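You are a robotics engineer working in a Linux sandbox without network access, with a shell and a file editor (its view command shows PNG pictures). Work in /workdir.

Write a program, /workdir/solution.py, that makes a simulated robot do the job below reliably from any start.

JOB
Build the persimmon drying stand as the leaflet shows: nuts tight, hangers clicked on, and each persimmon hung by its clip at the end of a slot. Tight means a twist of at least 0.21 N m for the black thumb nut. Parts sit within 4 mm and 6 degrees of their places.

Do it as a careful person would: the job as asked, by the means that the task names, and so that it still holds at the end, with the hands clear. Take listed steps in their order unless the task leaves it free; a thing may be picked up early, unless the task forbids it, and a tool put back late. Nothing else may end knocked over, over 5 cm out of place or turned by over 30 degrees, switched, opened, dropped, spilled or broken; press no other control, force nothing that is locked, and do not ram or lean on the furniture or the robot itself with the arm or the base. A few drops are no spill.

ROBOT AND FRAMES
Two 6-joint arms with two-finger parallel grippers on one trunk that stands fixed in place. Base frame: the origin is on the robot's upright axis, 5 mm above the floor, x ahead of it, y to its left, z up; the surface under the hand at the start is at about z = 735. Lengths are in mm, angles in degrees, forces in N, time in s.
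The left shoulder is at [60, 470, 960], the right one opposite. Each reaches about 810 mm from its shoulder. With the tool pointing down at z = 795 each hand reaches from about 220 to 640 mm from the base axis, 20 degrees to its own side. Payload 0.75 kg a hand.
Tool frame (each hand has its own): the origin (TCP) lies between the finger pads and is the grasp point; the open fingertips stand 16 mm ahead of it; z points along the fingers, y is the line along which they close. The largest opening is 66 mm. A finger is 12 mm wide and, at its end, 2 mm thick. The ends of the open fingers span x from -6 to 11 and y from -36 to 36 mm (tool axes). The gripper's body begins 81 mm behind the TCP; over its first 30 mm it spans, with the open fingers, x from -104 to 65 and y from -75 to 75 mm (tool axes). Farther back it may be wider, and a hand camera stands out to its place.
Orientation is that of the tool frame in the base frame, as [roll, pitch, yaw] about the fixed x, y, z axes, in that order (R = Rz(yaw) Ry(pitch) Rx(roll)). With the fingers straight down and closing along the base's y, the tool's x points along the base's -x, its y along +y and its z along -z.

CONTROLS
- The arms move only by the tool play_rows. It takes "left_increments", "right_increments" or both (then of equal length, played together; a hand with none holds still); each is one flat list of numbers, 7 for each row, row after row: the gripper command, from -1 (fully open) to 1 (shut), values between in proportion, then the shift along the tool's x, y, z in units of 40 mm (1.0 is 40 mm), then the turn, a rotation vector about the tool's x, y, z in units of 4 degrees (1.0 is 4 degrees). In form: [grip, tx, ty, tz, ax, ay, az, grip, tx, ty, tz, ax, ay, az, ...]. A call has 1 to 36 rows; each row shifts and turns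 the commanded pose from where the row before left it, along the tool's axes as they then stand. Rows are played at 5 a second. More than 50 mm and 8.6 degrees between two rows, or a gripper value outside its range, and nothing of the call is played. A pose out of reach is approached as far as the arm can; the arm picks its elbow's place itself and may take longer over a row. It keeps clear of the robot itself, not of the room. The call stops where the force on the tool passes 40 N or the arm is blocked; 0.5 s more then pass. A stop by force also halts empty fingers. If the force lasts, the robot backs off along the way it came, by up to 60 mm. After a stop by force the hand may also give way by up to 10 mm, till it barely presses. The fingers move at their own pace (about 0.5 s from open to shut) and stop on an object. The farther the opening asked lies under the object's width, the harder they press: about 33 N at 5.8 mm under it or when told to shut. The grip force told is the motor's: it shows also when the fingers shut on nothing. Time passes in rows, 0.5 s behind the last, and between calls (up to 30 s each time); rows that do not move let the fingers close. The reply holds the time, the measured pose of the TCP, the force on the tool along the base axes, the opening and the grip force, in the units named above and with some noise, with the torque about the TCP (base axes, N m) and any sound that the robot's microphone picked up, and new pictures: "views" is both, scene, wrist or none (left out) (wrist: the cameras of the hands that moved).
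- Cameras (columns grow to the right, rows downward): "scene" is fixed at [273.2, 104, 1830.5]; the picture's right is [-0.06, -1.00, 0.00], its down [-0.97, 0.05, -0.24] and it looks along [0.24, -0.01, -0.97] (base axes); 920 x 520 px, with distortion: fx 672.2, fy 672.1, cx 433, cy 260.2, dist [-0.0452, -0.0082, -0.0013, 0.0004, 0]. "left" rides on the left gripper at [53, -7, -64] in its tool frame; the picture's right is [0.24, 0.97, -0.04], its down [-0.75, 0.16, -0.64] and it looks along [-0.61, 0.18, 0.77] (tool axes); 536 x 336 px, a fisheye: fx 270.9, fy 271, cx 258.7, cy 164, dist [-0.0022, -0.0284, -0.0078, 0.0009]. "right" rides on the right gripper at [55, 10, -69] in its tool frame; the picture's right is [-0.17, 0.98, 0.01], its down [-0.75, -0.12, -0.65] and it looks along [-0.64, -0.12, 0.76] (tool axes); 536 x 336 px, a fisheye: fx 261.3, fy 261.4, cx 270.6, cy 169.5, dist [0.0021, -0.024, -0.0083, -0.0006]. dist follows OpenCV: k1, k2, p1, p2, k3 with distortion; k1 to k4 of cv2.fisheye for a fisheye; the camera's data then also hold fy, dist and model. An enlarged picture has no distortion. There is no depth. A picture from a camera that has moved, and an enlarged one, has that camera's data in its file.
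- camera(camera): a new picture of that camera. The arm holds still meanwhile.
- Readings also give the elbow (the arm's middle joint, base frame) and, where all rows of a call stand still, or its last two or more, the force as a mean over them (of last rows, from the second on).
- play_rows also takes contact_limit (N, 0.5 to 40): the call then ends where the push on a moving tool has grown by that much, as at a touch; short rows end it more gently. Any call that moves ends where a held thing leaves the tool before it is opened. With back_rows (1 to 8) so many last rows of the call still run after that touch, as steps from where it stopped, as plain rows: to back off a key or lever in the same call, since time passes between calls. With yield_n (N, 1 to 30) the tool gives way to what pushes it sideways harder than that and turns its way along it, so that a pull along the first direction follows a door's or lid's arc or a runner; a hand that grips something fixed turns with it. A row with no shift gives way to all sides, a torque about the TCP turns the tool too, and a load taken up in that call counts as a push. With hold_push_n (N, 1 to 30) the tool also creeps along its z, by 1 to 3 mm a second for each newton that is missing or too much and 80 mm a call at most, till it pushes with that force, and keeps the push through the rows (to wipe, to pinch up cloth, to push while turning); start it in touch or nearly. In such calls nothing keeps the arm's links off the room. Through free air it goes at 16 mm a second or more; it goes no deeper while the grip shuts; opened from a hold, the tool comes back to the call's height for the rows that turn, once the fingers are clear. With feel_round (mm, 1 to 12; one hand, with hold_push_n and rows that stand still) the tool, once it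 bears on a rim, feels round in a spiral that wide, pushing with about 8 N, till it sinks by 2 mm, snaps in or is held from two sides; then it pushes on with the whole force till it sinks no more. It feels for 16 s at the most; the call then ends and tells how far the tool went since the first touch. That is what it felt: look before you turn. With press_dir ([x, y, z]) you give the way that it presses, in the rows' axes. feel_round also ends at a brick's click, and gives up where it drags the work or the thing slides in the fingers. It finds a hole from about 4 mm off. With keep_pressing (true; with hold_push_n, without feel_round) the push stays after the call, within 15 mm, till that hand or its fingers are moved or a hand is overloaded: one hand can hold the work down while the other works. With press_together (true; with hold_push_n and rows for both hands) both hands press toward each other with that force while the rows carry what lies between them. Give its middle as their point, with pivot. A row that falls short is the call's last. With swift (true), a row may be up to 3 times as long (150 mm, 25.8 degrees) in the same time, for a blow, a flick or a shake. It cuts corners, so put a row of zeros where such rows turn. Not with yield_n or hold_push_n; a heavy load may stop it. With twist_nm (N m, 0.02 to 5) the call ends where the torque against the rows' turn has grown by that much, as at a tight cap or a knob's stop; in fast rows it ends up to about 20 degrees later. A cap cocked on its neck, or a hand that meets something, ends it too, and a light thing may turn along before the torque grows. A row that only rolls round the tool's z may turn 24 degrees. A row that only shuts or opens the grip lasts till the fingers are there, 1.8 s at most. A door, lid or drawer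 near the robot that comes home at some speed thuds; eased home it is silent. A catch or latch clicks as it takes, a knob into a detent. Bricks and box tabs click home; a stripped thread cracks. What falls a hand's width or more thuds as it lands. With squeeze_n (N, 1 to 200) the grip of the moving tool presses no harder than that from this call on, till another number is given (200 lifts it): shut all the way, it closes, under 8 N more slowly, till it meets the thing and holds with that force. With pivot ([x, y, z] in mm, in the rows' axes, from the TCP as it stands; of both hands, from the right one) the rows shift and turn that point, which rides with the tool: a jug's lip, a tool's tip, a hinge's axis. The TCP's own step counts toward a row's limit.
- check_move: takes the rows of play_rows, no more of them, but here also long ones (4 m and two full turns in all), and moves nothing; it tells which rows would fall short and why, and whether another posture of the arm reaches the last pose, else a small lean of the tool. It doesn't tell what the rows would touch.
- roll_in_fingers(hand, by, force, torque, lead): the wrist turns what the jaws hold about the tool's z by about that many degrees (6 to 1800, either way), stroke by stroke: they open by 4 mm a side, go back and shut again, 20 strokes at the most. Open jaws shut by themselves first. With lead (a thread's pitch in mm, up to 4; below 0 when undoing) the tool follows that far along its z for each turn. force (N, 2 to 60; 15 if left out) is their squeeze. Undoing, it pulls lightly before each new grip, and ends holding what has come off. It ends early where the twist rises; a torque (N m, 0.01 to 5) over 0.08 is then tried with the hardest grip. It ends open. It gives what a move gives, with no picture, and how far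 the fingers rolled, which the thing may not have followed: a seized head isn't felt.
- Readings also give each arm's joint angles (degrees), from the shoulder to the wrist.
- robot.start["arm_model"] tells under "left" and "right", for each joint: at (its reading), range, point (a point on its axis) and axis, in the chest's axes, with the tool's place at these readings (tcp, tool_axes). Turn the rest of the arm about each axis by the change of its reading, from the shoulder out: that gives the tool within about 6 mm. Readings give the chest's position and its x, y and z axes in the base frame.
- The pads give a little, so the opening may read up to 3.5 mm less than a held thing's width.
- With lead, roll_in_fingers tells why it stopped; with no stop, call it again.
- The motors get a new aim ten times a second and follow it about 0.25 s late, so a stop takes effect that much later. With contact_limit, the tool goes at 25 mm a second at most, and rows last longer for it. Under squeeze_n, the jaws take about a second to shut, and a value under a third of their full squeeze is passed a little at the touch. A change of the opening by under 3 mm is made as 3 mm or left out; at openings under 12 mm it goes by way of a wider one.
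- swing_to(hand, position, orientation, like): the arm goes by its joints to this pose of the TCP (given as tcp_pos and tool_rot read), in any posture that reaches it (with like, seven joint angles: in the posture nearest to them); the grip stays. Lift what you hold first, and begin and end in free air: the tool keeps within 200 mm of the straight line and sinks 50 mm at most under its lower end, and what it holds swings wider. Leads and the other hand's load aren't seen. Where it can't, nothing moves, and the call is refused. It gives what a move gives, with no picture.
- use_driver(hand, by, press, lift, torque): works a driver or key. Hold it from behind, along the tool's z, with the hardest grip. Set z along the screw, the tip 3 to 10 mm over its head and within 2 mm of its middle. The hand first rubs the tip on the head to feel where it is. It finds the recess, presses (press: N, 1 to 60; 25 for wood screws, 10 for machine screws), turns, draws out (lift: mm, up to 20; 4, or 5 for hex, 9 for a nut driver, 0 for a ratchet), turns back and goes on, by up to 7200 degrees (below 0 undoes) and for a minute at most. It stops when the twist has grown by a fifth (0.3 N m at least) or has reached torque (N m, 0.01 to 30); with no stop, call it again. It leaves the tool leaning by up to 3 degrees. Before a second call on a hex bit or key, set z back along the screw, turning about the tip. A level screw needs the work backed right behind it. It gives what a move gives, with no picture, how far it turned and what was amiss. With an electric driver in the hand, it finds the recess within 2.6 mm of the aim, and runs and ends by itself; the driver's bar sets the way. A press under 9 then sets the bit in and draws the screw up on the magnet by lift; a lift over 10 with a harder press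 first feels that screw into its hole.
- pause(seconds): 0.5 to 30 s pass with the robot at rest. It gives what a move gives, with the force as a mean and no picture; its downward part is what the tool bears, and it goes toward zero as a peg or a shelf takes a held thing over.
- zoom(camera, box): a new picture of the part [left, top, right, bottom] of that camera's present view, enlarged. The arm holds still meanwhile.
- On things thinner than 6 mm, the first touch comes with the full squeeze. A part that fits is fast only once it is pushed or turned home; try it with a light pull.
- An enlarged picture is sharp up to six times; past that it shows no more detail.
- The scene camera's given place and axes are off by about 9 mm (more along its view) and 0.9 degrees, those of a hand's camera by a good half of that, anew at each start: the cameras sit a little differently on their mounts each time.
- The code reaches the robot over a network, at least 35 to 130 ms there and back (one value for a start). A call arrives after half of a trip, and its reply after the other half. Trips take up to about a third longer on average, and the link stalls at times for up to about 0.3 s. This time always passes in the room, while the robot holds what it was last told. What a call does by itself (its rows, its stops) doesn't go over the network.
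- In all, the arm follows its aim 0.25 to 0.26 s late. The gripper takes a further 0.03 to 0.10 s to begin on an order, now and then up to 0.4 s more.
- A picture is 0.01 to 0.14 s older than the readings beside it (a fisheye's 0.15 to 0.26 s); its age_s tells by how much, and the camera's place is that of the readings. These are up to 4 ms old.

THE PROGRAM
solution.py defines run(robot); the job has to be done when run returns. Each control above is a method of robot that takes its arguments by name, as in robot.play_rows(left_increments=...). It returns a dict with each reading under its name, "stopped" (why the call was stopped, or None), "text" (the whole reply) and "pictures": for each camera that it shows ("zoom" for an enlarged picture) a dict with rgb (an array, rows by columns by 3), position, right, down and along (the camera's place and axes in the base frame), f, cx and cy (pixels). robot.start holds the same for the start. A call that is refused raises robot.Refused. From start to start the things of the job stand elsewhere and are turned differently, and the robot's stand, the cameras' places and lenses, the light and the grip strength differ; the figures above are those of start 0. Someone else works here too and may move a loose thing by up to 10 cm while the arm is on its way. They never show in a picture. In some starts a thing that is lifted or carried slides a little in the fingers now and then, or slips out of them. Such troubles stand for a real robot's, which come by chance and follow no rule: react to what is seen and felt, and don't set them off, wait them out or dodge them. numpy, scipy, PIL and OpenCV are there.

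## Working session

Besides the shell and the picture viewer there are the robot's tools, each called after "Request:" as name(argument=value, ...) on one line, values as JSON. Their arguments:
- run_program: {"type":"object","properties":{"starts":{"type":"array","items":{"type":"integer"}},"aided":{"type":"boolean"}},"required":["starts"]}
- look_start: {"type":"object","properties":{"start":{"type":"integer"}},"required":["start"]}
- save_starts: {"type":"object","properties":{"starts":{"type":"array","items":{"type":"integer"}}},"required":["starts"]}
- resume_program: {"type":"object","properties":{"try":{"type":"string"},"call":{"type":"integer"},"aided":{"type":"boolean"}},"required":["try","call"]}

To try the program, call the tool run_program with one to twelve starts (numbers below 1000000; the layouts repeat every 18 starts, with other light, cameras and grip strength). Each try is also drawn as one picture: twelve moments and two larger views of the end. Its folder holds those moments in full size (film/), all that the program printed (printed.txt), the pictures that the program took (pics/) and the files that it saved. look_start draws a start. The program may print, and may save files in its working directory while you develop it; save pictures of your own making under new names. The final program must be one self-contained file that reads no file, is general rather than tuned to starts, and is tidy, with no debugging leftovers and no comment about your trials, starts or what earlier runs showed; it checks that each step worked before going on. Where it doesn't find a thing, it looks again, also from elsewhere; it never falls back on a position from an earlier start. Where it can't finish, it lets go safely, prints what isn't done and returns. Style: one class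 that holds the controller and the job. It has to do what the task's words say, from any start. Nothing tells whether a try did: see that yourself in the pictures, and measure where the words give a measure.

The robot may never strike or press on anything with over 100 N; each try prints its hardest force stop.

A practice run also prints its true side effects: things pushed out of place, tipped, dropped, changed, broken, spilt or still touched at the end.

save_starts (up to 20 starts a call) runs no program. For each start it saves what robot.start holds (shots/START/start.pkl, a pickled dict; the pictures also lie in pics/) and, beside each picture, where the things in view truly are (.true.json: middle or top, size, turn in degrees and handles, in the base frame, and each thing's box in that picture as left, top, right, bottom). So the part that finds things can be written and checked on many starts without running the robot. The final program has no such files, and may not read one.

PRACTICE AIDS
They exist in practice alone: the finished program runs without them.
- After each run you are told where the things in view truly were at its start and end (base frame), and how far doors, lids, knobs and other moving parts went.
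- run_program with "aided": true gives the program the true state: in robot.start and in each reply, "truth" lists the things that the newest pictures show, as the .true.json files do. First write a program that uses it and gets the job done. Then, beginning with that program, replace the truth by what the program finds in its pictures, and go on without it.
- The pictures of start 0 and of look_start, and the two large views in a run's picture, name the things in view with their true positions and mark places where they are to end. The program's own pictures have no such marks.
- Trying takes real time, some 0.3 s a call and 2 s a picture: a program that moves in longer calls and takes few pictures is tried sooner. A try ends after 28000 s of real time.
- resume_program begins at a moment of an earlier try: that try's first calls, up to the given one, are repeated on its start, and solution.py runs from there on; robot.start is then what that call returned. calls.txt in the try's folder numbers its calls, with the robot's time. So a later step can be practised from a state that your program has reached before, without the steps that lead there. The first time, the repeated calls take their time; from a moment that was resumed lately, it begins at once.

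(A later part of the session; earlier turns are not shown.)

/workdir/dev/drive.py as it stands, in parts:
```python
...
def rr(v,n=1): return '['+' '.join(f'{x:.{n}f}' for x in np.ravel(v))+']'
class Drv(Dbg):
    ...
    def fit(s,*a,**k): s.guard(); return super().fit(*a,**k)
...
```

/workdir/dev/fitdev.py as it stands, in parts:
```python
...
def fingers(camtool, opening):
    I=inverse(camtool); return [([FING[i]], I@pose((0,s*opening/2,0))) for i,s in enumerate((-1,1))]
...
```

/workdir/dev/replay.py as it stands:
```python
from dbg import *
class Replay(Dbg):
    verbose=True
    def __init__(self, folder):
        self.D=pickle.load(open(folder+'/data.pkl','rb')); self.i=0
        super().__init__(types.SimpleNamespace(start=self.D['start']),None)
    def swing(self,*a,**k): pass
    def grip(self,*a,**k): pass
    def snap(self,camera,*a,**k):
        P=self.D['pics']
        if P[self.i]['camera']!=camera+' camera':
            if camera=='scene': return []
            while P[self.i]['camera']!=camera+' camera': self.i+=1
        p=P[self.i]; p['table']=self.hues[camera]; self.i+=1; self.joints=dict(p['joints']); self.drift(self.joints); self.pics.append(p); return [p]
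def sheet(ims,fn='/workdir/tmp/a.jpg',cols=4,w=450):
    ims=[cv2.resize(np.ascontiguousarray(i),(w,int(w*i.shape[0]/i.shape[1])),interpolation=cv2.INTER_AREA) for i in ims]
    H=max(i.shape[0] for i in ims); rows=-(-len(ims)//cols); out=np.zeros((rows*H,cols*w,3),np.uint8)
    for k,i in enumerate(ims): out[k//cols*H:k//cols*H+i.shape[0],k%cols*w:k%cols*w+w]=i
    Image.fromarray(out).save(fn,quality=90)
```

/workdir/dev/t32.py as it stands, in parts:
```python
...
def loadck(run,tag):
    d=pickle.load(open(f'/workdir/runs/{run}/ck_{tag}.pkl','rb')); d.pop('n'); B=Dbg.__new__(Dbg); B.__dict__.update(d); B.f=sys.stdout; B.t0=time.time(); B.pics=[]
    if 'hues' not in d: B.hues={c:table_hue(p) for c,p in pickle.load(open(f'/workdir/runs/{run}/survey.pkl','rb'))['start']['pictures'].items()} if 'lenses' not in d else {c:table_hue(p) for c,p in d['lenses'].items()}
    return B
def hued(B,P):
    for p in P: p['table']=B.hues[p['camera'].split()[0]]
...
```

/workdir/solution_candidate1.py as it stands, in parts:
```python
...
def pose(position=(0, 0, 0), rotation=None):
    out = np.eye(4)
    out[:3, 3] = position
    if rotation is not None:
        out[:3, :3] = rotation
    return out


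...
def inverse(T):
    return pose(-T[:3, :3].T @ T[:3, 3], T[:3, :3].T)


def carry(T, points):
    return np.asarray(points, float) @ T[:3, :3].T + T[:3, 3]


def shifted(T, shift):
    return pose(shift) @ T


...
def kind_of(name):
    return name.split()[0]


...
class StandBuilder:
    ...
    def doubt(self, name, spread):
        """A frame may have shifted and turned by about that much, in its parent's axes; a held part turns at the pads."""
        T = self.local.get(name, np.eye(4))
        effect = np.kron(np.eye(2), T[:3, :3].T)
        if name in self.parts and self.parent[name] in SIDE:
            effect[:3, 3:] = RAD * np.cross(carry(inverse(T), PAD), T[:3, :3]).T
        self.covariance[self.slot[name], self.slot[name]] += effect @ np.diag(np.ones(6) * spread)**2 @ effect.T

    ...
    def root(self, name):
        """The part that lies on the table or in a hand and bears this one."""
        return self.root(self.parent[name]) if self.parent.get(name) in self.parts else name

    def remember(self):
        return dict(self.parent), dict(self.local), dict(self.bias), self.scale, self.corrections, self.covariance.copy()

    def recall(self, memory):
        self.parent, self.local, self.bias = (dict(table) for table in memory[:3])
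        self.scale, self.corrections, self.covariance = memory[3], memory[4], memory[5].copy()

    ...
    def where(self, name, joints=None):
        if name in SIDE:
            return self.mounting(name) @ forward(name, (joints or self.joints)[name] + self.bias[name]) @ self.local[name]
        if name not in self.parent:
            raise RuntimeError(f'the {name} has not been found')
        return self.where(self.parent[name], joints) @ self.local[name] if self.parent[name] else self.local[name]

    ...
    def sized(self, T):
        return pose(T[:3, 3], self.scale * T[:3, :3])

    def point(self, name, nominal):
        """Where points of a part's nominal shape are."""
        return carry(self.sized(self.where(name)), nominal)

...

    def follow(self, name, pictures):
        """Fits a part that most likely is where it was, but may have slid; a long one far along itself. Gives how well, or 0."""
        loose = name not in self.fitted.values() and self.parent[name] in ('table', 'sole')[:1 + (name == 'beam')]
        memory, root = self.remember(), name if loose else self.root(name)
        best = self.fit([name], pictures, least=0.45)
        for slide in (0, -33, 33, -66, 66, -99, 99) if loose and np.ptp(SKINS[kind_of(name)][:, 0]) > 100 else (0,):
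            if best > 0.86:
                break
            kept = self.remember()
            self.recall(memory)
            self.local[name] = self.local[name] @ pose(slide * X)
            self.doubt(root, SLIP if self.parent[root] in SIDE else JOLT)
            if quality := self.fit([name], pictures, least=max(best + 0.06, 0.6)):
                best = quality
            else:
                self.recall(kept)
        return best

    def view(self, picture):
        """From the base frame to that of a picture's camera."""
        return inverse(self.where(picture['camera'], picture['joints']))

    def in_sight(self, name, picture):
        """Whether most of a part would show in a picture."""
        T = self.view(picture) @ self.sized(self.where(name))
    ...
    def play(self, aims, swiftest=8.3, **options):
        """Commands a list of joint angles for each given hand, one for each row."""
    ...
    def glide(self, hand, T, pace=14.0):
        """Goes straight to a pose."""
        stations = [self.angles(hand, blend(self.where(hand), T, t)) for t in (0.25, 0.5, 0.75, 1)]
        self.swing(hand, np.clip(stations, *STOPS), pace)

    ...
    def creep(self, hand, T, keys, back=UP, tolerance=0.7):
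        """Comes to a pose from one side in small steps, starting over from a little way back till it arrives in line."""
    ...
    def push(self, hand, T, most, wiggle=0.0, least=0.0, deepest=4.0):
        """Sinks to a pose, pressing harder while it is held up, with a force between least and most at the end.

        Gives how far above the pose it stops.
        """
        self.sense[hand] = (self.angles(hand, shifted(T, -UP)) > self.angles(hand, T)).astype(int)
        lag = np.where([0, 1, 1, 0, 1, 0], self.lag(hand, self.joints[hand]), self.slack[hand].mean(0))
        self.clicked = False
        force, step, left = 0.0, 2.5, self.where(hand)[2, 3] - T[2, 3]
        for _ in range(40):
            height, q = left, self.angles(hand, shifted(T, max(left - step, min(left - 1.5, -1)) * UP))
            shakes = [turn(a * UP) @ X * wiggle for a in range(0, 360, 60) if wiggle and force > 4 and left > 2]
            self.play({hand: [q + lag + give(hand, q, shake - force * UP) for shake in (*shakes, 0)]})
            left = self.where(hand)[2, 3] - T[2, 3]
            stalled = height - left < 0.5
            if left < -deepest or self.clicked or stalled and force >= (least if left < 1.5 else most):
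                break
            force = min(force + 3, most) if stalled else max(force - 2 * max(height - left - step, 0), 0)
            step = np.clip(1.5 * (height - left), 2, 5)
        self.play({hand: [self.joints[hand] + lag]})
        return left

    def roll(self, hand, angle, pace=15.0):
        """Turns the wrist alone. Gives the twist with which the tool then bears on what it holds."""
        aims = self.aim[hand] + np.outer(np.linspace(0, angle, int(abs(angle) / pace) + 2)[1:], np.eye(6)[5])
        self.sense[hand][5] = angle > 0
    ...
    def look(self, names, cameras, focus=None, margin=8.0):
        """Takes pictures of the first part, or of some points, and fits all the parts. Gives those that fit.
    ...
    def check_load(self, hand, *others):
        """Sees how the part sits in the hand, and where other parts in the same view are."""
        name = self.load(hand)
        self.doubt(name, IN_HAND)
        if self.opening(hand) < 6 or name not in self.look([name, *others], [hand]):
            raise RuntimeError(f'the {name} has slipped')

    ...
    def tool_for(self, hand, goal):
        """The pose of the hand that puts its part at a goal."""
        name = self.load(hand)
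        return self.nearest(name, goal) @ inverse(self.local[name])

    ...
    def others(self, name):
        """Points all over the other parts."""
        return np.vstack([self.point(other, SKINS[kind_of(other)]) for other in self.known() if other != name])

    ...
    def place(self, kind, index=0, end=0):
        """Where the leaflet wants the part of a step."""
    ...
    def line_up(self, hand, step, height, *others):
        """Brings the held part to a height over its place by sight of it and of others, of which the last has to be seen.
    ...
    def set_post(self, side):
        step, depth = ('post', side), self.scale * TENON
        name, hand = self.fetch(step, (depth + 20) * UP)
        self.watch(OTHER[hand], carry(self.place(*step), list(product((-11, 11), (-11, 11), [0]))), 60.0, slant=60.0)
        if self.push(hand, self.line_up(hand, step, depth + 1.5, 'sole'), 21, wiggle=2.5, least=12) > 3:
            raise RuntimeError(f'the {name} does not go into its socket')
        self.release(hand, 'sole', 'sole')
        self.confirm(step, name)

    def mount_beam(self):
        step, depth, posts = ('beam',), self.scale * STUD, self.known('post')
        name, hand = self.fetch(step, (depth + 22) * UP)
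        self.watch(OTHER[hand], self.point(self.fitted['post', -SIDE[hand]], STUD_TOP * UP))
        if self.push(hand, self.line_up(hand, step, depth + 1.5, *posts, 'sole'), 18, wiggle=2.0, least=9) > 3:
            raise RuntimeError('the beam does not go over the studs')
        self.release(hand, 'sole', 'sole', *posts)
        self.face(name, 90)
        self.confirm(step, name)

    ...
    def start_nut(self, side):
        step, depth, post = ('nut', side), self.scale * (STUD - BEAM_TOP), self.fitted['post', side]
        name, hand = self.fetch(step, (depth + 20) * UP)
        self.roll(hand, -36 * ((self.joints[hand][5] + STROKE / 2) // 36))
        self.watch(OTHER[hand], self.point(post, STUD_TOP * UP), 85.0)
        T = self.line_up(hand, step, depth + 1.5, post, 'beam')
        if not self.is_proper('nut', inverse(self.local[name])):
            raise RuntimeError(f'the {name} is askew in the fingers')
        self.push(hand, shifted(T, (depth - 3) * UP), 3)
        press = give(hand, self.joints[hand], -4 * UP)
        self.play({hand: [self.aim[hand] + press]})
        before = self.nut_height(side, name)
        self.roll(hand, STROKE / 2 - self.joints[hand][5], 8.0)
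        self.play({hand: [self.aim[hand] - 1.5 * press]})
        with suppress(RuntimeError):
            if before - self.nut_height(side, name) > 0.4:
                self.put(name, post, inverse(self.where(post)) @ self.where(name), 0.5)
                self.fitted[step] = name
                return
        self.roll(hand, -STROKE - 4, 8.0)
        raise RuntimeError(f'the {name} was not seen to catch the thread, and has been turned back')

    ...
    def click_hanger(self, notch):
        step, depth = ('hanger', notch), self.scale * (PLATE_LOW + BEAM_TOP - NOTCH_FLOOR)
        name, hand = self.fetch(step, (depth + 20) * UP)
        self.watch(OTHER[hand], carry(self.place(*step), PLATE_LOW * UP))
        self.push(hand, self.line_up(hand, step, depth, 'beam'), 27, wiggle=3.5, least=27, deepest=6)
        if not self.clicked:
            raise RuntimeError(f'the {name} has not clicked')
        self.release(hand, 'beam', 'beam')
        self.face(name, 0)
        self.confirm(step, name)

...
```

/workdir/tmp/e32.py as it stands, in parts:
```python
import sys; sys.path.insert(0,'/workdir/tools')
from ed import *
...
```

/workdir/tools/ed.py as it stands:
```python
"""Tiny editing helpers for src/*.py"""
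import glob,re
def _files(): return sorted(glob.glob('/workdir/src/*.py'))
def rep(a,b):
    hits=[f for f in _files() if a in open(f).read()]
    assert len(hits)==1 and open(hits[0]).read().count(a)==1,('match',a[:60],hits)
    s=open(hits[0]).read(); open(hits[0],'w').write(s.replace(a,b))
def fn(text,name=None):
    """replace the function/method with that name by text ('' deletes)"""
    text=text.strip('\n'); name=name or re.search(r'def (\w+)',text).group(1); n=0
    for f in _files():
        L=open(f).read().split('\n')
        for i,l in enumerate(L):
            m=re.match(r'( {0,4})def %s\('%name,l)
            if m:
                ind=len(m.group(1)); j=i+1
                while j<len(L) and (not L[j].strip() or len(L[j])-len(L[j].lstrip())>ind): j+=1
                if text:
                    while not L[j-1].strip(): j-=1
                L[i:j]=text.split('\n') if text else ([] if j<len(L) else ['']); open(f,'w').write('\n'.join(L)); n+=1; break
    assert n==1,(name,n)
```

View /workdir/tmp/a.jpg

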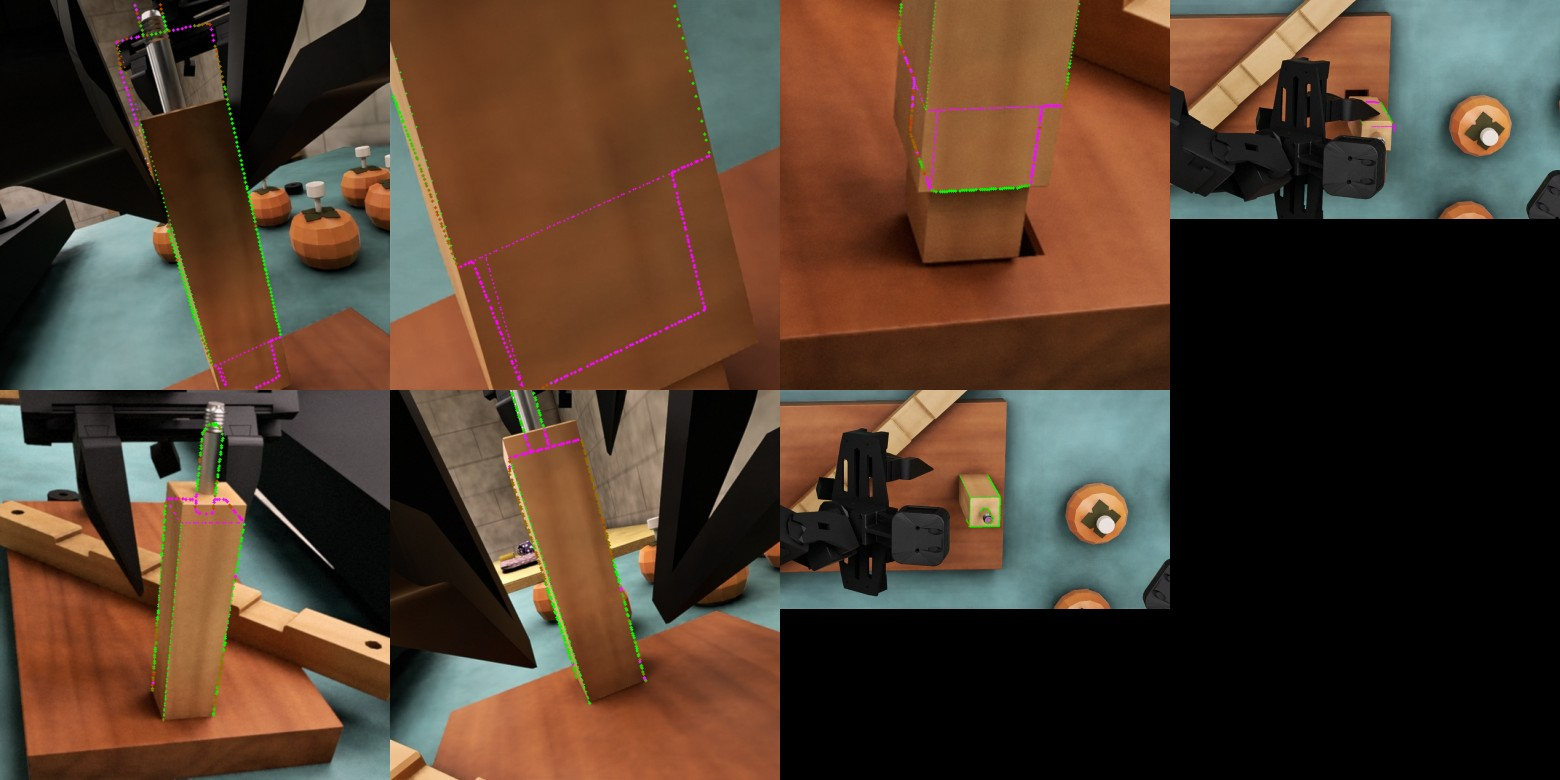

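```bash
cd /workdir && cat > tmp/e33.py <<'E'
import sys; sys.path.insert(0,'/workdir/tools')
from ed import *
fn('''    def follow(self, name, pictures):
        """Fits a part that most likely is where it was, but may have slid. Gives how well, or 0.

        A long loose part may have slid far along itself, and a held one far down.
        """
        held = self.parent[name] in SIDE
        loose = name not in self.fitted.values() and self.parent[name] in ('table', 'sole')[:1 + (name == 'beam')]
        slides = np.outer((0, -16, -32) if held else 0, UP)
        if loose and np.ptp(SKINS[kind_of(name)][:, 0]) > 100:
            slides = np.outer((0, -33, 33, -66, 66, -99, 99), X)
        memory, best = self.remember(), self.fit([name], pictures, least=0.45)
        for slide in slides:
            if best > (0.7 if held and slide.any() else 0.86):
                break
            kept = self.remember()
            self.recall(memory)
            self.local[name] = self.local[name] @ pose(slide)
            self.doubt(name if loose else self.root(name), SLIP if held else JOLT)
            if quality := self.fit([name], pictures, least=max(best + 0.06, 0.6)):
                best = quality
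            else:
                self.recall(kept)
        return best
''')
fn('''    def line_up(self, hand, step, height, bearers, *others):
        """Brings the held part to a height over its place by sight of it, of the parts that are to bear it and of others.

        Gives the hand's pose with the part in place.
        """
        name, keys, seen = self.load(hand), KEYS[step[0]], []
        self.doubt('sole', ON_TABLE)
        self.check_load(hand, *others, *bearers)
        self.glide(hand, shifted(self.tool_for(hand, self.place(*step)), (height + 7) * UP))
        self.doubt(name, 0.3 * IN_HAND)
        for key in keys:
            seen += self.look([name, *others, *bearers], [hand, OTHER[hand]], self.point(name, key) - np.outer((0, 20), UP), 25)
        if not {name, *bearers} <= set(seen):
            raise RuntimeError(f'the {name} or its place is not to be seen')
        T = self.tool_for(hand, self.place(*step))
        self.creep(hand, shifted(T, height * UP), carry(self.sized(self.local[name]), keys))
        return T
''')
rep("self.line_up(hand, step, depth + 1.5, 'sole'), 21","self.line_up(hand, step, depth + 1.5, ['sole']), 21")
rep("self.line_up(hand, step, depth + 1.5, *posts, 'sole')","self.line_up(hand, step, depth + 1.5, posts, 'sole')")
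rep("self.line_up(hand, step, depth + 1.5, post, 'beam')","self.line_up(hand, step, depth + 1.5, ['beam'], post)")
rep("self.line_up(hand, step, depth, 'beam')","self.line_up(hand, step, depth, ['beam'])")
rep('''        self.play({hand: [self.joints[hand] + lag]})
        return left
''','''        self.play({hand: [self.joints[hand] + lag]})
        load, slid = self.load(hand), T[2, 3] - self.where(hand)[2, 3]
        if least and slid > 2:
            self.local[load] = shifted(self.local[load], slid * self.where(hand)[2, :3])
        return left
''')
rep('''        Gives how far above the pose it stops.
''','''        Gives how far above the pose it stops. Where a firm push gets beyond it, the load has slid up in the fingers.
''')
E
python3 tmp/e33.py; cd dev; cat > fo_all.py <<'E'
"""replay looks at held parts with the new follow; list those where a far slide wins"""
from t32 import *
from multiprocessing import Pool
def one(run):
    out=[]; tag=sorted(glob.glob(f'/workdir/runs/{run}/ck_*.pkl'))[0].split('ck_')[-1][:-4]; C=loadck(run,tag); C.quiet=2; C.f=open(os.devnull,'w'); n0=0
    for f in sorted(glob.glob(f'/workdir/runs/{run}/lk_*.pkl')):
        mem,n,P=pickle.load(open(f,'rb'))
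        if mem[0][n[0]] not in SIDE: continue
        C.recall(mem); hued(C,P); q0=C.fit(n[:1],P,least=.2); n0+=1
        if q0>.7: continue
        C.recall(mem); q=C.follow(n[0],P); d=carry(inverse(mem[1][n[0]]),C.local[n[0]][:3,3])
        if abs(d[2])>5: out.append(f'{run} {f[-7:-4]} {n[0]} {q0:.2f}->{q:.2f} {rr(d)} {[p["camera"][0] for p in P]}')
    return out+[f'{run} {n0}']
if __name__=='__main__':
    with Pool(2) as p:
        for o in p.imap(one,[r.split('/')[-1] for r in sorted(glob.glob('/workdir/runs/06[01]_*'))]): print(*o,sep='\n',flush=True)
E
timeout 570 python3 fo_all.py; cd ..; grep -h " push " runs/06[01]*/log.txt | sed 's/.* push //' | awk '{printf "%s/%s ", $2, $NF}' | tr -d ']'
```

```text
060_start268 76
060_start269 79
060_start270 72
060_start271 70
060_start272 68
060_start273 70
060_start274 72
060_start275 78
061_start276 74
061_start277 74
061_start278 74
061_start279 080 post 2 0.51->0.81 [-1.2 0.9 -22.2] ['r']
061_start279 081 post 2 0.57->0.82 [-1.4 -0.4 -22.3] ['r']
061_start279 082 post 2 0.35->0.87 [-3.2 0.1 -22.0] ['r', 'l', 's']
061_start279 80
061_start280 72
061_start281 76
061_start284 78
061_start287 74
0.77/-0.7 0.01/0.2 0.49/-0.5 1.3/-1.3 0.77/-0.8 -0.03/0.2 -0.57/0.6 1.18/-1.1 0.84/-0.8 0.68/-0.5 0.47/-0.7 1.69/-1.6 1.89/-1.9 0.25/-0.2 0.07/0.1 0.81/-0.5 0.89/-0.8 0.86/-1.0 0.13/-0.1 3.29/-3.3 2.9/-2.9 -0.01/0.1 0.23/-0.1 0.58/-0.6 0.31/-0.3 0.38/-0.4 0.64/-0.6 2.61/-2.7 3.09/-3.1 -0.32/0.3 0.1/-0.1 0.0/-0.1 0.14/-0.1 0.7/-0.8 0.37/-0.4 1.27/-1.3 1.79/-1.9 -0.3/0.3 -0.25/0.2 0.3/-0.2 0.21/-0.4 -0.07/-0.2 0.4/-0.4 1.47/-1.5 1.44/-1.4 -0.29/0.2 -0.17/-0.1 0.4/-0.5 0.11/-0.2 0.05/-0.2 0.37/-0.4 2.61/-2.7 2.58/-2.6 -0.17/0.2 0.16/-0.2 0.1/-0.2 0.54/-0.7 0.35/-0.6 0.22/-0.5 0.73/-0.7 0.84/-0.7 -0.32/0.2 0.33/-0.5 -0.03/-0.2 0.25/-0.2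 0.22/-0.1 15.35/-15.2 0.21/-0.3 2.2/-2.2 2.24/-2.3 0.14/-0.2 0.64/-0.6 0.14/-0.1 0.67/-0.4 0.51/-0.4 0.43/-0.4 1.61/-1.6 2.07/-2.2 -0.25/0.2 0.54/-0.5 0.44/-0.4 0.47/-0.4 0.3/-0.2 0.55/-0.6 2.62/-2.6 2.22/-2.2 0.28/-0.2 0.4/-0.3 0.33/-0.3 0.54/-0.5 -9.03/9.1 0.75/-0.7 0.1/-0.0 2.53/-2.5 2.65/-2.7 -0.02/0.0 0.29/-0.2 0.55/-0.4 0.35/-0.7 0.22/-0.5 -0.26/0.2 3.41/-3.5 2.64/-2.7 -0.77/0.5 -0.66/0.4 0.29/-0.0 0.8/-0.6 1.15/-1.0 -0.33/0.1 1.43/-1.4 1.87/-2.0 0.25/-0.1 0.31/-0.2 0.59/-0.5 0.55/-0.3 0.57/-0.3 0.47/-0.5 0.34/-0.3 0.28/-0.3 -0.47/0.6 0.46/-0.4 0.56/-0.5 0.66/-0.5 0.63/-0.5 0.61/-0.5 1.36/-1.3 1.89/-1.6 0.04/0.1 0.77/-0.7 0.49/-0.4 
```

```bash
cd /workdir && ls && wc -l src/*.py && cat solution.py && cat tmp/e33.py
```

```text
dev
pics
runs
shots
solution.py
solution_candidate1.py
src
src_bak1
src_bak2
src_bak3
src_bak4
src_bak5
start0
tmp
tools
   177 src/10_geo.py
   135 src/20_shapes.py
   160 src/30_vision.py
   248 src/40_state.py
   324 src/50_seeing.py
   207 src/60_moving.py
   290 src/70_handling.py
   119 src/80_job.py
   225 src/85_steps.py
     3 src/90_run.py
  1888 total
import sys; sys.path.insert(0,'/workdir/dev')
from drive import *
def steps(B): B.max_troubles=20; B.build()
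def run(robot): session(robot,steps)
import sys; sys.path.insert(0,'/workdir/tools')
from ed import *
fn('''    def follow(self, name, pictures):
        """Fits a part that most likely is where it was, but may have slid. Gives how well, or 0.

        A long loose part may have slid far along itself, and a held one far down.
        """
        held = self.parent[name] in SIDE
        loose = name not in self.fitted.values() and self.parent[name] in ('table', 'sole')[:1 + (name == 'beam')]
        slides = np.outer((0, -16, -32) if held else 0, UP)
        if loose and np.ptp(SKINS[kind_of(name)][:, 0]) > 100:
            slides = np.outer((0, -33, 33, -66, 66, -99, 99), X)
        memory, best = self.remember(), self.fit([name], pictures, least=0.45)
        for slide in slides:
            if best > (0.7 if held and slide.any() else 0.86):
                break
            kept = self.remember()
            self.recall(memory)
            self.local[name] = self.local[name] @ pose(slide)
            self.doubt(name if loose else self.root(name), SLIP if held else JOLT)
            if quality := self.fit([name], pictures, least=max(best + 0.06, 0.6)):
                best = quality
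            else:
                self.recall(kept)
        return best
''')
fn('''    def line_up(self, hand, step, height, bearers, *others):
        """Brings the held part to a height over its place by sight of it, of the parts that are to bear it and of others.

        Gives the hand's pose with the part in place.
        """
        name, keys, seen = self.load(hand), KEYS[step[0]], []
        self.doubt('sole', ON_TABLE)
        self.check_load(hand, *others, *bearers)
        self.glide(hand, shifted(self.tool_for(hand, self.place(*step)), (height + 7) * UP))
        self.doubt(name, 0.3 * IN_HAND)
        for key in keys:
            seen += self.look([name, *others, *bearers], [hand, OTHER[hand]], self.point(name, key) - np.outer((0, 20), UP), 25)
        if not {name, *bearers} <= set(seen):
            raise RuntimeError(f'the {name} or its place is not to be seen')
        T = self.tool_for(hand, self.place(*step))
        self.creep(hand, shifted(T, height * UP), carry(self.sized(self.local[name]), keys))
        return T
''')
rep("self.line_up(hand, step, depth + 1.5, 'sole'), 21","self.line_up(hand, step, depth + 1.5, ['sole']), 21")
rep("self.line_up(hand, step, depth + 1.5, *posts, 'sole')","self.line_up(hand, step, depth + 1.5, posts, 'sole')")
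rep("self.line_up(hand, step, depth + 1.5, post, 'beam')","self.line_up(hand, step, depth + 1.5, ['beam'], post)")
rep("self.line_up(hand, step, depth, 'beam')","self.line_up(hand, step, depth, ['beam'])")
rep('''        self.play({hand: [self.joints[hand] + lag]})
        return left
''','''        self.play({hand: [self.joints[hand] + lag]})
        load, slid = self.load(hand), T[2, 3] - self.where(hand)[2, 3]
        if least and slid > 2:
            self.local[load] = shifted(self.local[load], slid * self.where(hand)[2, :3])
        return left
''')
rep('''        Gives how far above the pose it stops.
''','''        Gives how far above the pose it stops. Where a firm push gets beyond it, the load has slid up in the fingers.
''')
```

Request:
run_program(starts=[282,283,285,286,288,289,290,291], aided=true)

```text
start 282: the program ran to its end; ended at 1688 s after 1123 calls; force stops 0; side effects: none; picture: runs/062_start282/film.png
truly, at the start (base frame, mm): drying stand sole middle [610.0, 43.0, 753.0], turned -88.0 degrees; notched beam middle [486.0, 31.0, 751.0], turned -92.0 degrees; stand post middle [548.0, -174.0, 820.0], turned 71.0 degrees; stand post middle [606.0, -192.0, 820.0], turned 165.0 degrees; peeled persimmon middle [353.0, 296.0, 777.0], turned -80.0 degrees; peeled persimmon middle [442.0, 317.0, 777.0], turned -109.0 degrees; peeled persimmon middle [572.0, 313.0, 777.0], turned -61.0 degrees; peeled persimmon middle [360.0, 406.0, 777.0], turned -80.0 degrees; peeled persimmon middle [647.0, 309.0, 777.0], turned -95.0 degrees; peeled persimmon middle [543.0, 399.0, 777.0], turned -88.0 degrees; black thumb nut middle [490.0, -166.0, 749.0], turned -68.0 degrees; black thumb nut middle [447.0, -188.0, 749.0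], turned -60.0 degrees; green fruit hanger middle [351.0, -211.0, 757.0], turned 17.0 degrees; green fruit hanger middle [538.0, -344.0, 757.0], turned -5.0 degrees; green fruit hanger middle [606.0, -343.0, 757.0], turned 12.0 degrees; post block middle [577.0, -183.0, 753.0], turned -107.0 degrees
truly, at the end (base frame, mm): drying stand sole middle [352.0, 26.0, 753.0], turned -88.0 degrees; notched beam middle [352.0, 26.0, 876.0], turned 92.0 degrees; stand post middle [356.0, -103.0, 820.0], turned 91.0 degrees; stand post middle [348.0, 154.0, 820.0], turned -179.0 degrees; peeled persimmon middle [400.0, -41.0, 861.0], turned -37.0 degrees; peeled persimmon middle [398.0, 27.0, 861.0], turned 160.0 degrees; peeled persimmon middle [396.0, 96.0, 861.0], turned -103.0 degrees; peeled persimmon middle [307.0, -44.0, 861.0], turned 158.0 degrees; peeled persimmon middle [305.0, 24.0, 861.0], turned -153.0 degrees; peeled persimmon middle [303.0, 92.0, 861.0], turned -158.0 degrees; black thumb nut middle [348.0, 154.0, 894.0], turned -134.0 degrees; black thumb nut middle [356.0, -103.0, 894.0], turned -9.0 degrees; green fruit hanger middle [354.0, -42.0, 883.0], turned 92.0 degrees; green fruit hanger middle [352.0, 26.0, 883.0], turned 92.0 degrees; green fruit hanger middle [349.0, 94.0, 883.0], turned 92.0 degrees

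start 283: the program ran to its end; ended at 1751 s after 1175 calls; force stops 0; side effects: none; picture: runs/062_start283/film.png
truly, at the start (base frame, mm): drying stand sole middle [578.0, 43.0, 761.0], turned -76.0 degrees; notched beam middle [415.0, 16.0, 759.0], turned -86.0 degrees; stand post middle [539.0, -197.0, 833.0], turned 89.0 degrees; stand post middle [605.0, -197.0, 833.0], turned 89.0 degrees; peeled persimmon middle [349.0, 239.0, 787.0], turned -87.0 degrees; peeled persimmon middle [516.0, 293.0, 787.0], turned -92.0 degrees; peeled persimmon middle [662.0, 245.0, 787.0], turned -85.0 degrees; peeled persimmon middle [348.0, 315.0, 787.0], turned -124.0 degrees; peeled persimmon middle [478.0, 387.0, 787.0], turned -74.0 degrees; peeled persimmon middle [608.0, 373.0, 787.0], turned -53.0 degrees; black thumb nut middle [362.0, -185.0, 756.0], turned -119.0 degrees; black thumb nut middle [468.0, -199.0, 756.0], turned -93.0 degrees; green fruit hanger middle [348.0, -375.0, 764.0], turned -33.0 degrees; green fruit hanger middle [679.0, -362.0, 764.0], turned 17.0 degrees; green fruit hanger middle [478.0, -377.0, 764.0], turned -4.0 degrees; post block middle [572.0, -197.0, 761.0], turned -91.0 degrees
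truly, at the end (base frame, mm): drying stand sole middle [349.0, 16.0, 761.0], turned -87.0 degrees; notched beam middle [348.0, 16.0, 893.0], turned -87.0 degrees; stand post middle [356.0, -122.0, 833.0], turned 92.0 degrees; stand post middle [342.0, 155.0, 833.0], turned 92.0 degrees; peeled persimmon middle [298.0, 14.0, 877.0], turned 25.0 degrees; peeled persimmon middle [403.0, -55.0, 877.0], turned 176.0 degrees; peeled persimmon middle [302.0, -61.0, 877.0], turned -106.0 degrees; peeled persimmon middle [399.0, 19.0, 877.0], turned 166.0 degrees; peeled persimmon middle [395.0, 93.0, 877.0], turned -162.0 degrees; peeled persimmon middle [294.0, 88.0, 877.0], turned -85.0 degrees; black thumb nut middle [356.0, -122.0, 913.0], turned 44.0 degrees; black thumb nut middle [342.0, 155.0, 913.0], turned 103.0 degrees; green fruit hanger middle [352.0, -57.0, 901.0], turned -87.0 degrees; green fruit hanger middle [345.0, 90.0, 901.0], turned 93.0 degrees; green fruit hanger middle [348.0, 16.0, 901.0], turned -87.0 degrees

start 285: the program ran to its end; ended at 1815 s after 1254 calls; force stops 0; side effects: none; picture: runs/062_start285/film.png
truly, at the start (base frame, mm): drying stand sole middle [591.0, 102.0, 746.0], turned -95.0 degrees; notched beam middle [446.0, 111.0, 744.0], turned -84.0 degrees; stand post middle [543.0, -181.0, 811.0], turned 87.0 degrees; stand post middle [602.0, -184.0, 811.0], turned 87.0 degrees; peeled persimmon middle [319.0, 213.0, 769.0], turned -79.0 degrees; peeled persimmon middle [528.0, 311.0, 769.0], turned -97.0 degrees; peeled persimmon middle [599.0, 300.0, 769.0], turned -102.0 degrees; peeled persimmon middle [306.0, 367.0, 769.0], turned -103.0 degrees; peeled persimmon middle [508.0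, 388.0, 769.0], turned -89.0 degrees; peeled persimmon middle [612.0, 443.0, 769.0], turned -104.0 degrees; black thumb nut middle [373.0, -106.0, 741.0], turned -58.0 degrees; black thumb nut middle [433.0, -122.0, 741.0], turned -66.0 degrees; green fruit hanger middle [475.0, -366.0, 749.0], turned -14.0 degrees; green fruit hanger middle [584.0, -354.0, 749.0], turned 32.0 degrees; green fruit hanger middle [737.0, -210.0, 749.0], turned 19.0 degrees; post block middle [572.0, -183.0, 746.0], turned -93.0 degrees
truly, at the end (base frame, mm): drying stand sole middle [341.0, -3.0, 746.0], turned -91.0 degrees; notched beam middle [341.0, -2.0, 865.0], turned -91.0 degrees; stand post middle [339.0, -127.0, 811.0], turned 88.0 degrees; stand post middle [343.0, 122.0, 811.0], turned 178.0 degrees; peeled persimmon middle [296.0, -1.0, 850.0], turned -172.0 degrees; peeled persimmon middle [385.0, -70.0, 850.0], turned -172.0 degrees; peeled persimmon middle [386.0, -2.0, 850.0], turned -161.0 degrees; peeled persimmon middle [388.0, 64.0, 850.0], turned 146.0 degrees; peeled persimmon middle [295.0, -68.0, 850.0], turned 165.0 degrees; peeled persimmon middle [297.0, 65.0, 850.0], turned -139.0 degrees; black thumb nut middle [339.0, -127.0, 883.0], turned -85.0 degrees; black thumb nut middle [343.0, 122.0, 883.0], turned 113.0 degrees; green fruit hanger middle [340.0, -69.0, 872.0], turned -91.0 degrees; green fruit hanger middle [341.0, -2.0, 872.0], turned 89.0 degrees; green fruit hanger middle [342.0, 64.0, 872.0], turned 89.0 degrees

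start 286: the program ran to its end; ended at 1602 s after 1101 calls; force stops 0; side effects: none; picture: runs/062_start286/film.png
truly, at the start (base frame, mm): drying stand sole middle [566.0, -1.0, 760.0], turned -97.0 degrees; notched beam middle [425.0, 5.0, 757.0], turned -90.0 degrees; stand post middle [538.0, -249.0, 833.0], turned 87.0 degrees; stand post middle [604.0, -252.0, 833.0], turned 176.0 degrees; peeled persimmon middle [363.0, 212.0, 786.0], turned -127.0 degrees; peeled persimmon middle [523.0, 241.0, 786.0], turned -82.0 degrees; peeled persimmon middle [651.0, 214.0, 786.0], turned -101.0 degrees; peeled persimmon middle [471.0, 313.0, 786.0], turned -67.0 degrees; peeled persimmon middle [558.0, 339.0, 786.0], turned -83.0 degrees; peeled persimmon middle [658.0, 359.0, 786.0], turned -93.0 degrees; black thumb nut middle [404.0, -214.0, 754.0], turned -59.0 degrees; black thumb nut middle [351.0, -147.0, 754.0], turned -112.0 degrees; green fruit hanger middle [417.0, -389.0, 763.0], turned 0.0 degrees; green fruit hanger middle [503.0, -394.0, 763.0], turned 1.0 degrees; green fruit hanger middle [594.0, -416.0, 763.0], turned 4.0 degrees; post block middle [571.0, -251.0, 760.0], turned -93.0 degrees
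truly, at the end (base frame, mm): drying stand sole middle [345.0, 1.0, 760.0], turned -90.0 degrees; notched beam middle [346.0, 0.0, 894.0], turned -90.0 degrees; stand post middle [346.0, -140.0, 833.0], turned 89.0 degrees; stand post middle [346.0, 141.0, 833.0], turned 179.0 degrees; peeled persimmon middle [397.0, 0.0, 877.0], turned -64.0 degrees; peeled persimmon middle [397.0, -74.0, 877.0], turned -113.0 degrees; peeled persimmon middle [295.0, -75.0, 877.0], turned -172.0 degrees; peeled persimmon middle [397.0, 74.0, 877.0], turned -143.0 degrees; peeled persimmon middle [295.0, 0.0, 877.0], turned -99.0 degrees; peeled persimmon middle [295.0, 74.0, 877.0], turned -112.0 degrees; black thumb nut middle [346.0, -140.0, 913.0], turned 170.0 degrees; black thumb nut middle [346.0, 141.0, 913.0], turned -26.0 degrees; green fruit hanger middle [346.0, -75.0, 902.0], turned -90.0 degrees; green fruit hanger middle [346.0, 0.0, 902.0], turned -90.0 degrees; green fruit hanger middle [346.0, 75.0, 902.0], turned 90.0 degrees

start 288: the program ran to its end; ended at 1804 s after 1152 calls; force stops 0; side effects: none; picture: runs/062_start288/film.png
truly, at the start (base frame, mm): drying stand sole middle [538.0, 56.0, 749.0], turned -84.0 degrees; notched beam middle [398.0, 50.0, 747.0], turned -79.0 degrees; stand post middle [573.0, -191.0, 823.0], turned 97.0 degrees; stand post middle [639.0, -182.0, 823.0], turned -85.0 degrees; peeled persimmon middle [310.0, 170.0, 775.0], turned -62.0 degrees; peeled persimmon middle [465.0, 280.0, 775.0], turned -94.0 degrees; peeled persimmon middle [555.0, 303.0, 775.0], turned -99.0 degrees; peeled persimmon middle [331.0, 339.0, 775.0], turned -117.0 degrees; peeled persimmon middle [441.0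, 408.0, 775.0], turned -70.0 degrees; peeled persimmon middle [609.0, 424.0, 775.0], turned -100.0 degrees; black thumb nut middle [454.0, -174.0, 744.0], turned -118.0 degrees; black thumb nut middle [499.0, -218.0, 744.0], turned -41.0 degrees; green fruit hanger middle [366.0, -255.0, 753.0], turned 0.0 degrees; green fruit hanger middle [557.0, -324.0, 753.0], turned 21.0 degrees; green fruit hanger middle [666.0, -331.0, 753.0], turned -20.0 degrees; post block middle [606.0, -186.0, 749.0], turned -83.0 degrees
truly, at the end (base frame, mm): drying stand sole middle [346.0, 0.0, 749.0], turned -91.0 degrees; notched beam middle [346.0, 1.0, 885.0], turned -91.0 degrees; stand post middle [343.0, -142.0, 823.0], turned -92.0 degrees; stand post middle [349.0, 142.0, 823.0], turned -2.0 degrees; peeled persimmon middle [294.0, 2.0, 868.0], turned -29.0 degrees; peeled persimmon middle [396.0, -77.0, 868.0], turned 131.0 degrees; peeled persimmon middle [397.0, -1.0, 868.0], turned -172.0 degrees; peeled persimmon middle [399.0, 75.0, 868.0], turned 162.0 degrees; peeled persimmon middle [292.0, -74.0, 868.0], turned -71.0 degrees; peeled persimmon middle [295.0, 78.0, 868.0], turned -142.0 degrees; black thumb nut middle [349.0, 142.0, 905.0], turned 56.0 degrees; black thumb nut middle [343.0, -142.0, 905.0], turned 91.0 degrees; green fruit hanger middle [344.0, -75.0, 893.0], turned -92.0 degrees; green fruit hanger middle [346.0, 1.0, 893.0], turned 89.0 degrees; green fruit hanger middle [347.0, 76.0, 893.0], turned 89.0 degrees

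start 289: the program ran to its end; ended at 1627 s after 1077 calls; force stops 0; side effects: none; picture: runs/062_start289/film.png
truly, at the start (base frame, mm): drying stand sole middle [597.0, 47.0, 752.0], turned -93.0 degrees; notched beam middle [392.0, 54.0, 750.0], turned -84.0 degrees; stand post middle [560.0, -195.0, 825.0], turned 85.0 degrees; stand post middle [626.0, -200.0, 825.0], turned 171.0 degrees; peeled persimmon middle [371.0, 282.0, 778.0], turned -107.0 degrees; peeled persimmon middle [532.0, 279.0, 778.0], turned -73.0 degrees; peeled persimmon middle [606.0, 302.0, 778.0], turned -103.0 degrees; peeled persimmon middle [408.0, 408.0, 778.0], turned -122.0 degrees; peeled persimmon middle [495.0, 400.0, 778.0], turned -104.0 degrees; peeled persimmon middle [659.0, 390.0, 778.0], turned -113.0 degrees; black thumb nut middle [343.0, -75.0, 747.0], turned -73.0 degrees; black thumb nut middle [326.0, -169.0, 747.0], turned -64.0 degrees; green fruit hanger middle [378.0, -294.0, 756.0], turned 5.0 degrees; green fruit hanger middle [493.0, -296.0, 756.0], turned 6.0 degrees; green fruit hanger middle [698.0, -363.0, 756.0], turned 16.0 degrees; post block middle [593.0, -197.0, 752.0], turned -95.0 degrees
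truly, at the end (base frame, mm): drying stand sole middle [350.0, -1.0, 752.0], turned -90.0 degrees; notched beam middle [349.0, -1.0, 885.0], turned -91.0 degrees; stand post middle [349.0, -140.0, 825.0], turned 90.0 degrees; stand post middle [351.0, 138.0, 825.0], turned -91.0 degrees; peeled persimmon middle [399.0, -75.0, 869.0], turned -139.0 degrees; peeled persimmon middle [400.0, -1.0, 869.0], turned -149.0 degrees; peeled persimmon middle [401.0, 73.0, 869.0], turned -135.0 degrees; peeled persimmon middle [298.0, -75.0, 869.0], turned -121.0 degrees; peeled persimmon middle [299.0, -1.0, 869.0], turned -108.0 degrees; peeled persimmon middle [300.0, 74.0, 869.0], turned -127.0 degrees; black thumb nut middle [351.0, 138.0, 905.0], turned 99.0 degrees; black thumb nut middle [349.0, -140.0, 905.0], turned -98.0 degrees; green fruit hanger middle [349.0, -75.0, 893.0], turned -91.0 degrees; green fruit hanger middle [349.0, -1.0, 893.0], turned 89.0 degrees; green fruit hanger middle [350.0, 74.0, 893.0], turned 89.0 degrees

start 290: the program ran to its end; ended at 1736 s after 1142 calls; force stops 0; side effects: none; picture: runs/062_start290/film.png
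truly, at the start (base frame, mm): drying stand sole middle [594.0, 92.0, 746.0], turned -101.0 degrees; notched beam middle [395.0, 34.0, 744.0], turned -84.0 degrees; stand post middle [625.0, -180.0, 815.0], turned 98.0 degrees; stand post middle [687.0, -170.0, 815.0], turned 98.0 degrees; peeled persimmon middle [412.0, 307.0, 770.0], turned -105.0 degrees; peeled persimmon middle [486.0, 338.0, 770.0], turned -83.0 degrees; peeled persimmon middle [636.0, 320.0, 770.0], turned -98.0 degrees; peeled persimmon middle [274.0, 381.0, 770.0], turned -64.0 degrees; peeled persimmon middle [433.0, 407.0, 770.0], turned -104.0 degrees; peeled persimmon middle [492.0, 446.0, 770.0], turned -89.0 degrees; black thumb nut middle [524.0, -205.0, 741.0], turned -96.0 degrees; black thumb nut middle [543.0, -132.0, 741.0], turned -92.0 degrees; green fruit hanger middle [480.0, -374.0, 749.0], turned 9.0 degrees; green fruit hanger middle [572.0, -333.0, 749.0], turned 11.0 degrees; green fruit hanger middle [678.0, -328.0, 749.0], turned -23.0 degrees; post block middle [656.0, -175.0, 746.0], turned -82.0 degrees
truly, at the end (base frame, mm): drying stand sole middle [352.0, 1.0, 746.0], turned -91.0 degrees; notched beam middle [352.0, 1.0, 872.0], turned -91.0 degrees; stand post middle [350.0, -132.0, 815.0], turned 89.0 degrees; stand post middle [354.0, 133.0, 815.0], turned 178.0 degrees; peeled persimmon middle [399.0, -71.0, 857.0], turned 119.0 degrees; peeled persimmon middle [400.0, 0.0, 857.0], turned -170.0 degrees; peeled persimmon middle [304.0, 2.0, 857.0], turned -126.0 degrees; peeled persimmon middle [401.0, 70.0, 857.0], turned -169.0 degrees; peeled persimmon middle [303.0, -69.0, 857.0], turned -107.0 degrees; peeled persimmon middle [305.0, 72.0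, 857.0], turned -105.0 degrees; black thumb nut middle [354.0, 133.0, 891.0], turned 7.0 degrees; black thumb nut middle [350.0, -132.0, 891.0], turned -40.0 degrees; green fruit hanger middle [351.0, -70.0, 880.0], turned -91.0 degrees; green fruit hanger middle [352.0, 1.0, 880.0], turned 89.0 degrees; green fruit hanger middle [353.0, 71.0, 880.0], turned 89.0 degrees

start 291: the program ran to its end; ended at 1654 s after 1148 calls; force stops 0; side effects: none; picture: runs/062_start291/film.png
truly, at the start (base frame, mm): drying stand sole middle [596.0, -65.0, 754.0], turned -108.0 degrees; notched beam middle [375.0, -30.0, 752.0], turned -121.0 degrees; stand post middle [494.0, -320.0, 822.0], turned 75.0 degrees; stand post middle [553.0, -336.0, 822.0], turned 161.0 degrees; peeled persimmon middle [373.0, 181.0, 778.0], turned -103.0 degrees; peeled persimmon middle [482.0, 175.0, 778.0], turned -71.0 degrees; peeled persimmon middle [671.0, 149.0, 778.0], turned -94.0 degrees; peeled persimmon middle [496.0, 302.0, 778.0], turned -142.0 degrees; peeled persimmon middle [576.0, 272.0, 778.0], turned -69.0 degrees; peeled persimmon middle [702.0, 250.0, 778.0], turned -95.0 degrees; black thumb nut middle [426.0, -266.0, 749.0], turned -99.0 degrees; black thumb nut middle [299.0, -298.0, 749.0], turned -129.0 degrees; green fruit hanger middle [370.0, -451.0, 757.0], turned 24.0 degrees; green fruit hanger middle [455.0, -444.0, 757.0], turned 6.0 degrees; green fruit hanger middle [572.0, -494.0, 757.0], turned 37.0 degrees; post block middle [524.0, -328.0, 754.0], turned -105.0 degrees
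truly, at the end (base frame, mm): drying stand sole middle [342.0, 12.0, 754.0], turned -91.0 degrees; notched beam middle [342.0, 12.0, 878.0], turned -91.0 degrees; stand post middle [340.0, -118.0, 822.0], turned 89.0 degrees; stand post middle [344.0, 142.0, 822.0], turned 178.0 degrees; peeled persimmon middle [388.0, -58.0, 863.0], turned -98.0 degrees; peeled persimmon middle [296.0, 83.0, 863.0], turned -133.0 degrees; peeled persimmon middle [293.0, -57.0, 863.0], turned -97.0 degrees; peeled persimmon middle [389.0, 11.0, 863.0], turned 131.0 degrees; peeled persimmon middle [390.0, 81.0, 863.0], turned -72.0 degrees; peeled persimmon middle [295.0, 13.0, 863.0], turned -99.0 degrees; black thumb nut middle [340.0, -118.0, 896.0], turned 86.0 degrees; black thumb nut middle [344.0, 142.0, 896.0], turned 73.0 degrees; green fruit hanger middle [341.0, -57.0, 885.0], turned -91.0 degrees; green fruit hanger middle [342.0, 12.0, 885.0], turned -91.0 degrees; green fruit hanger middle [343.0, 81.0, 885.0], turned 89.0 degrees
```

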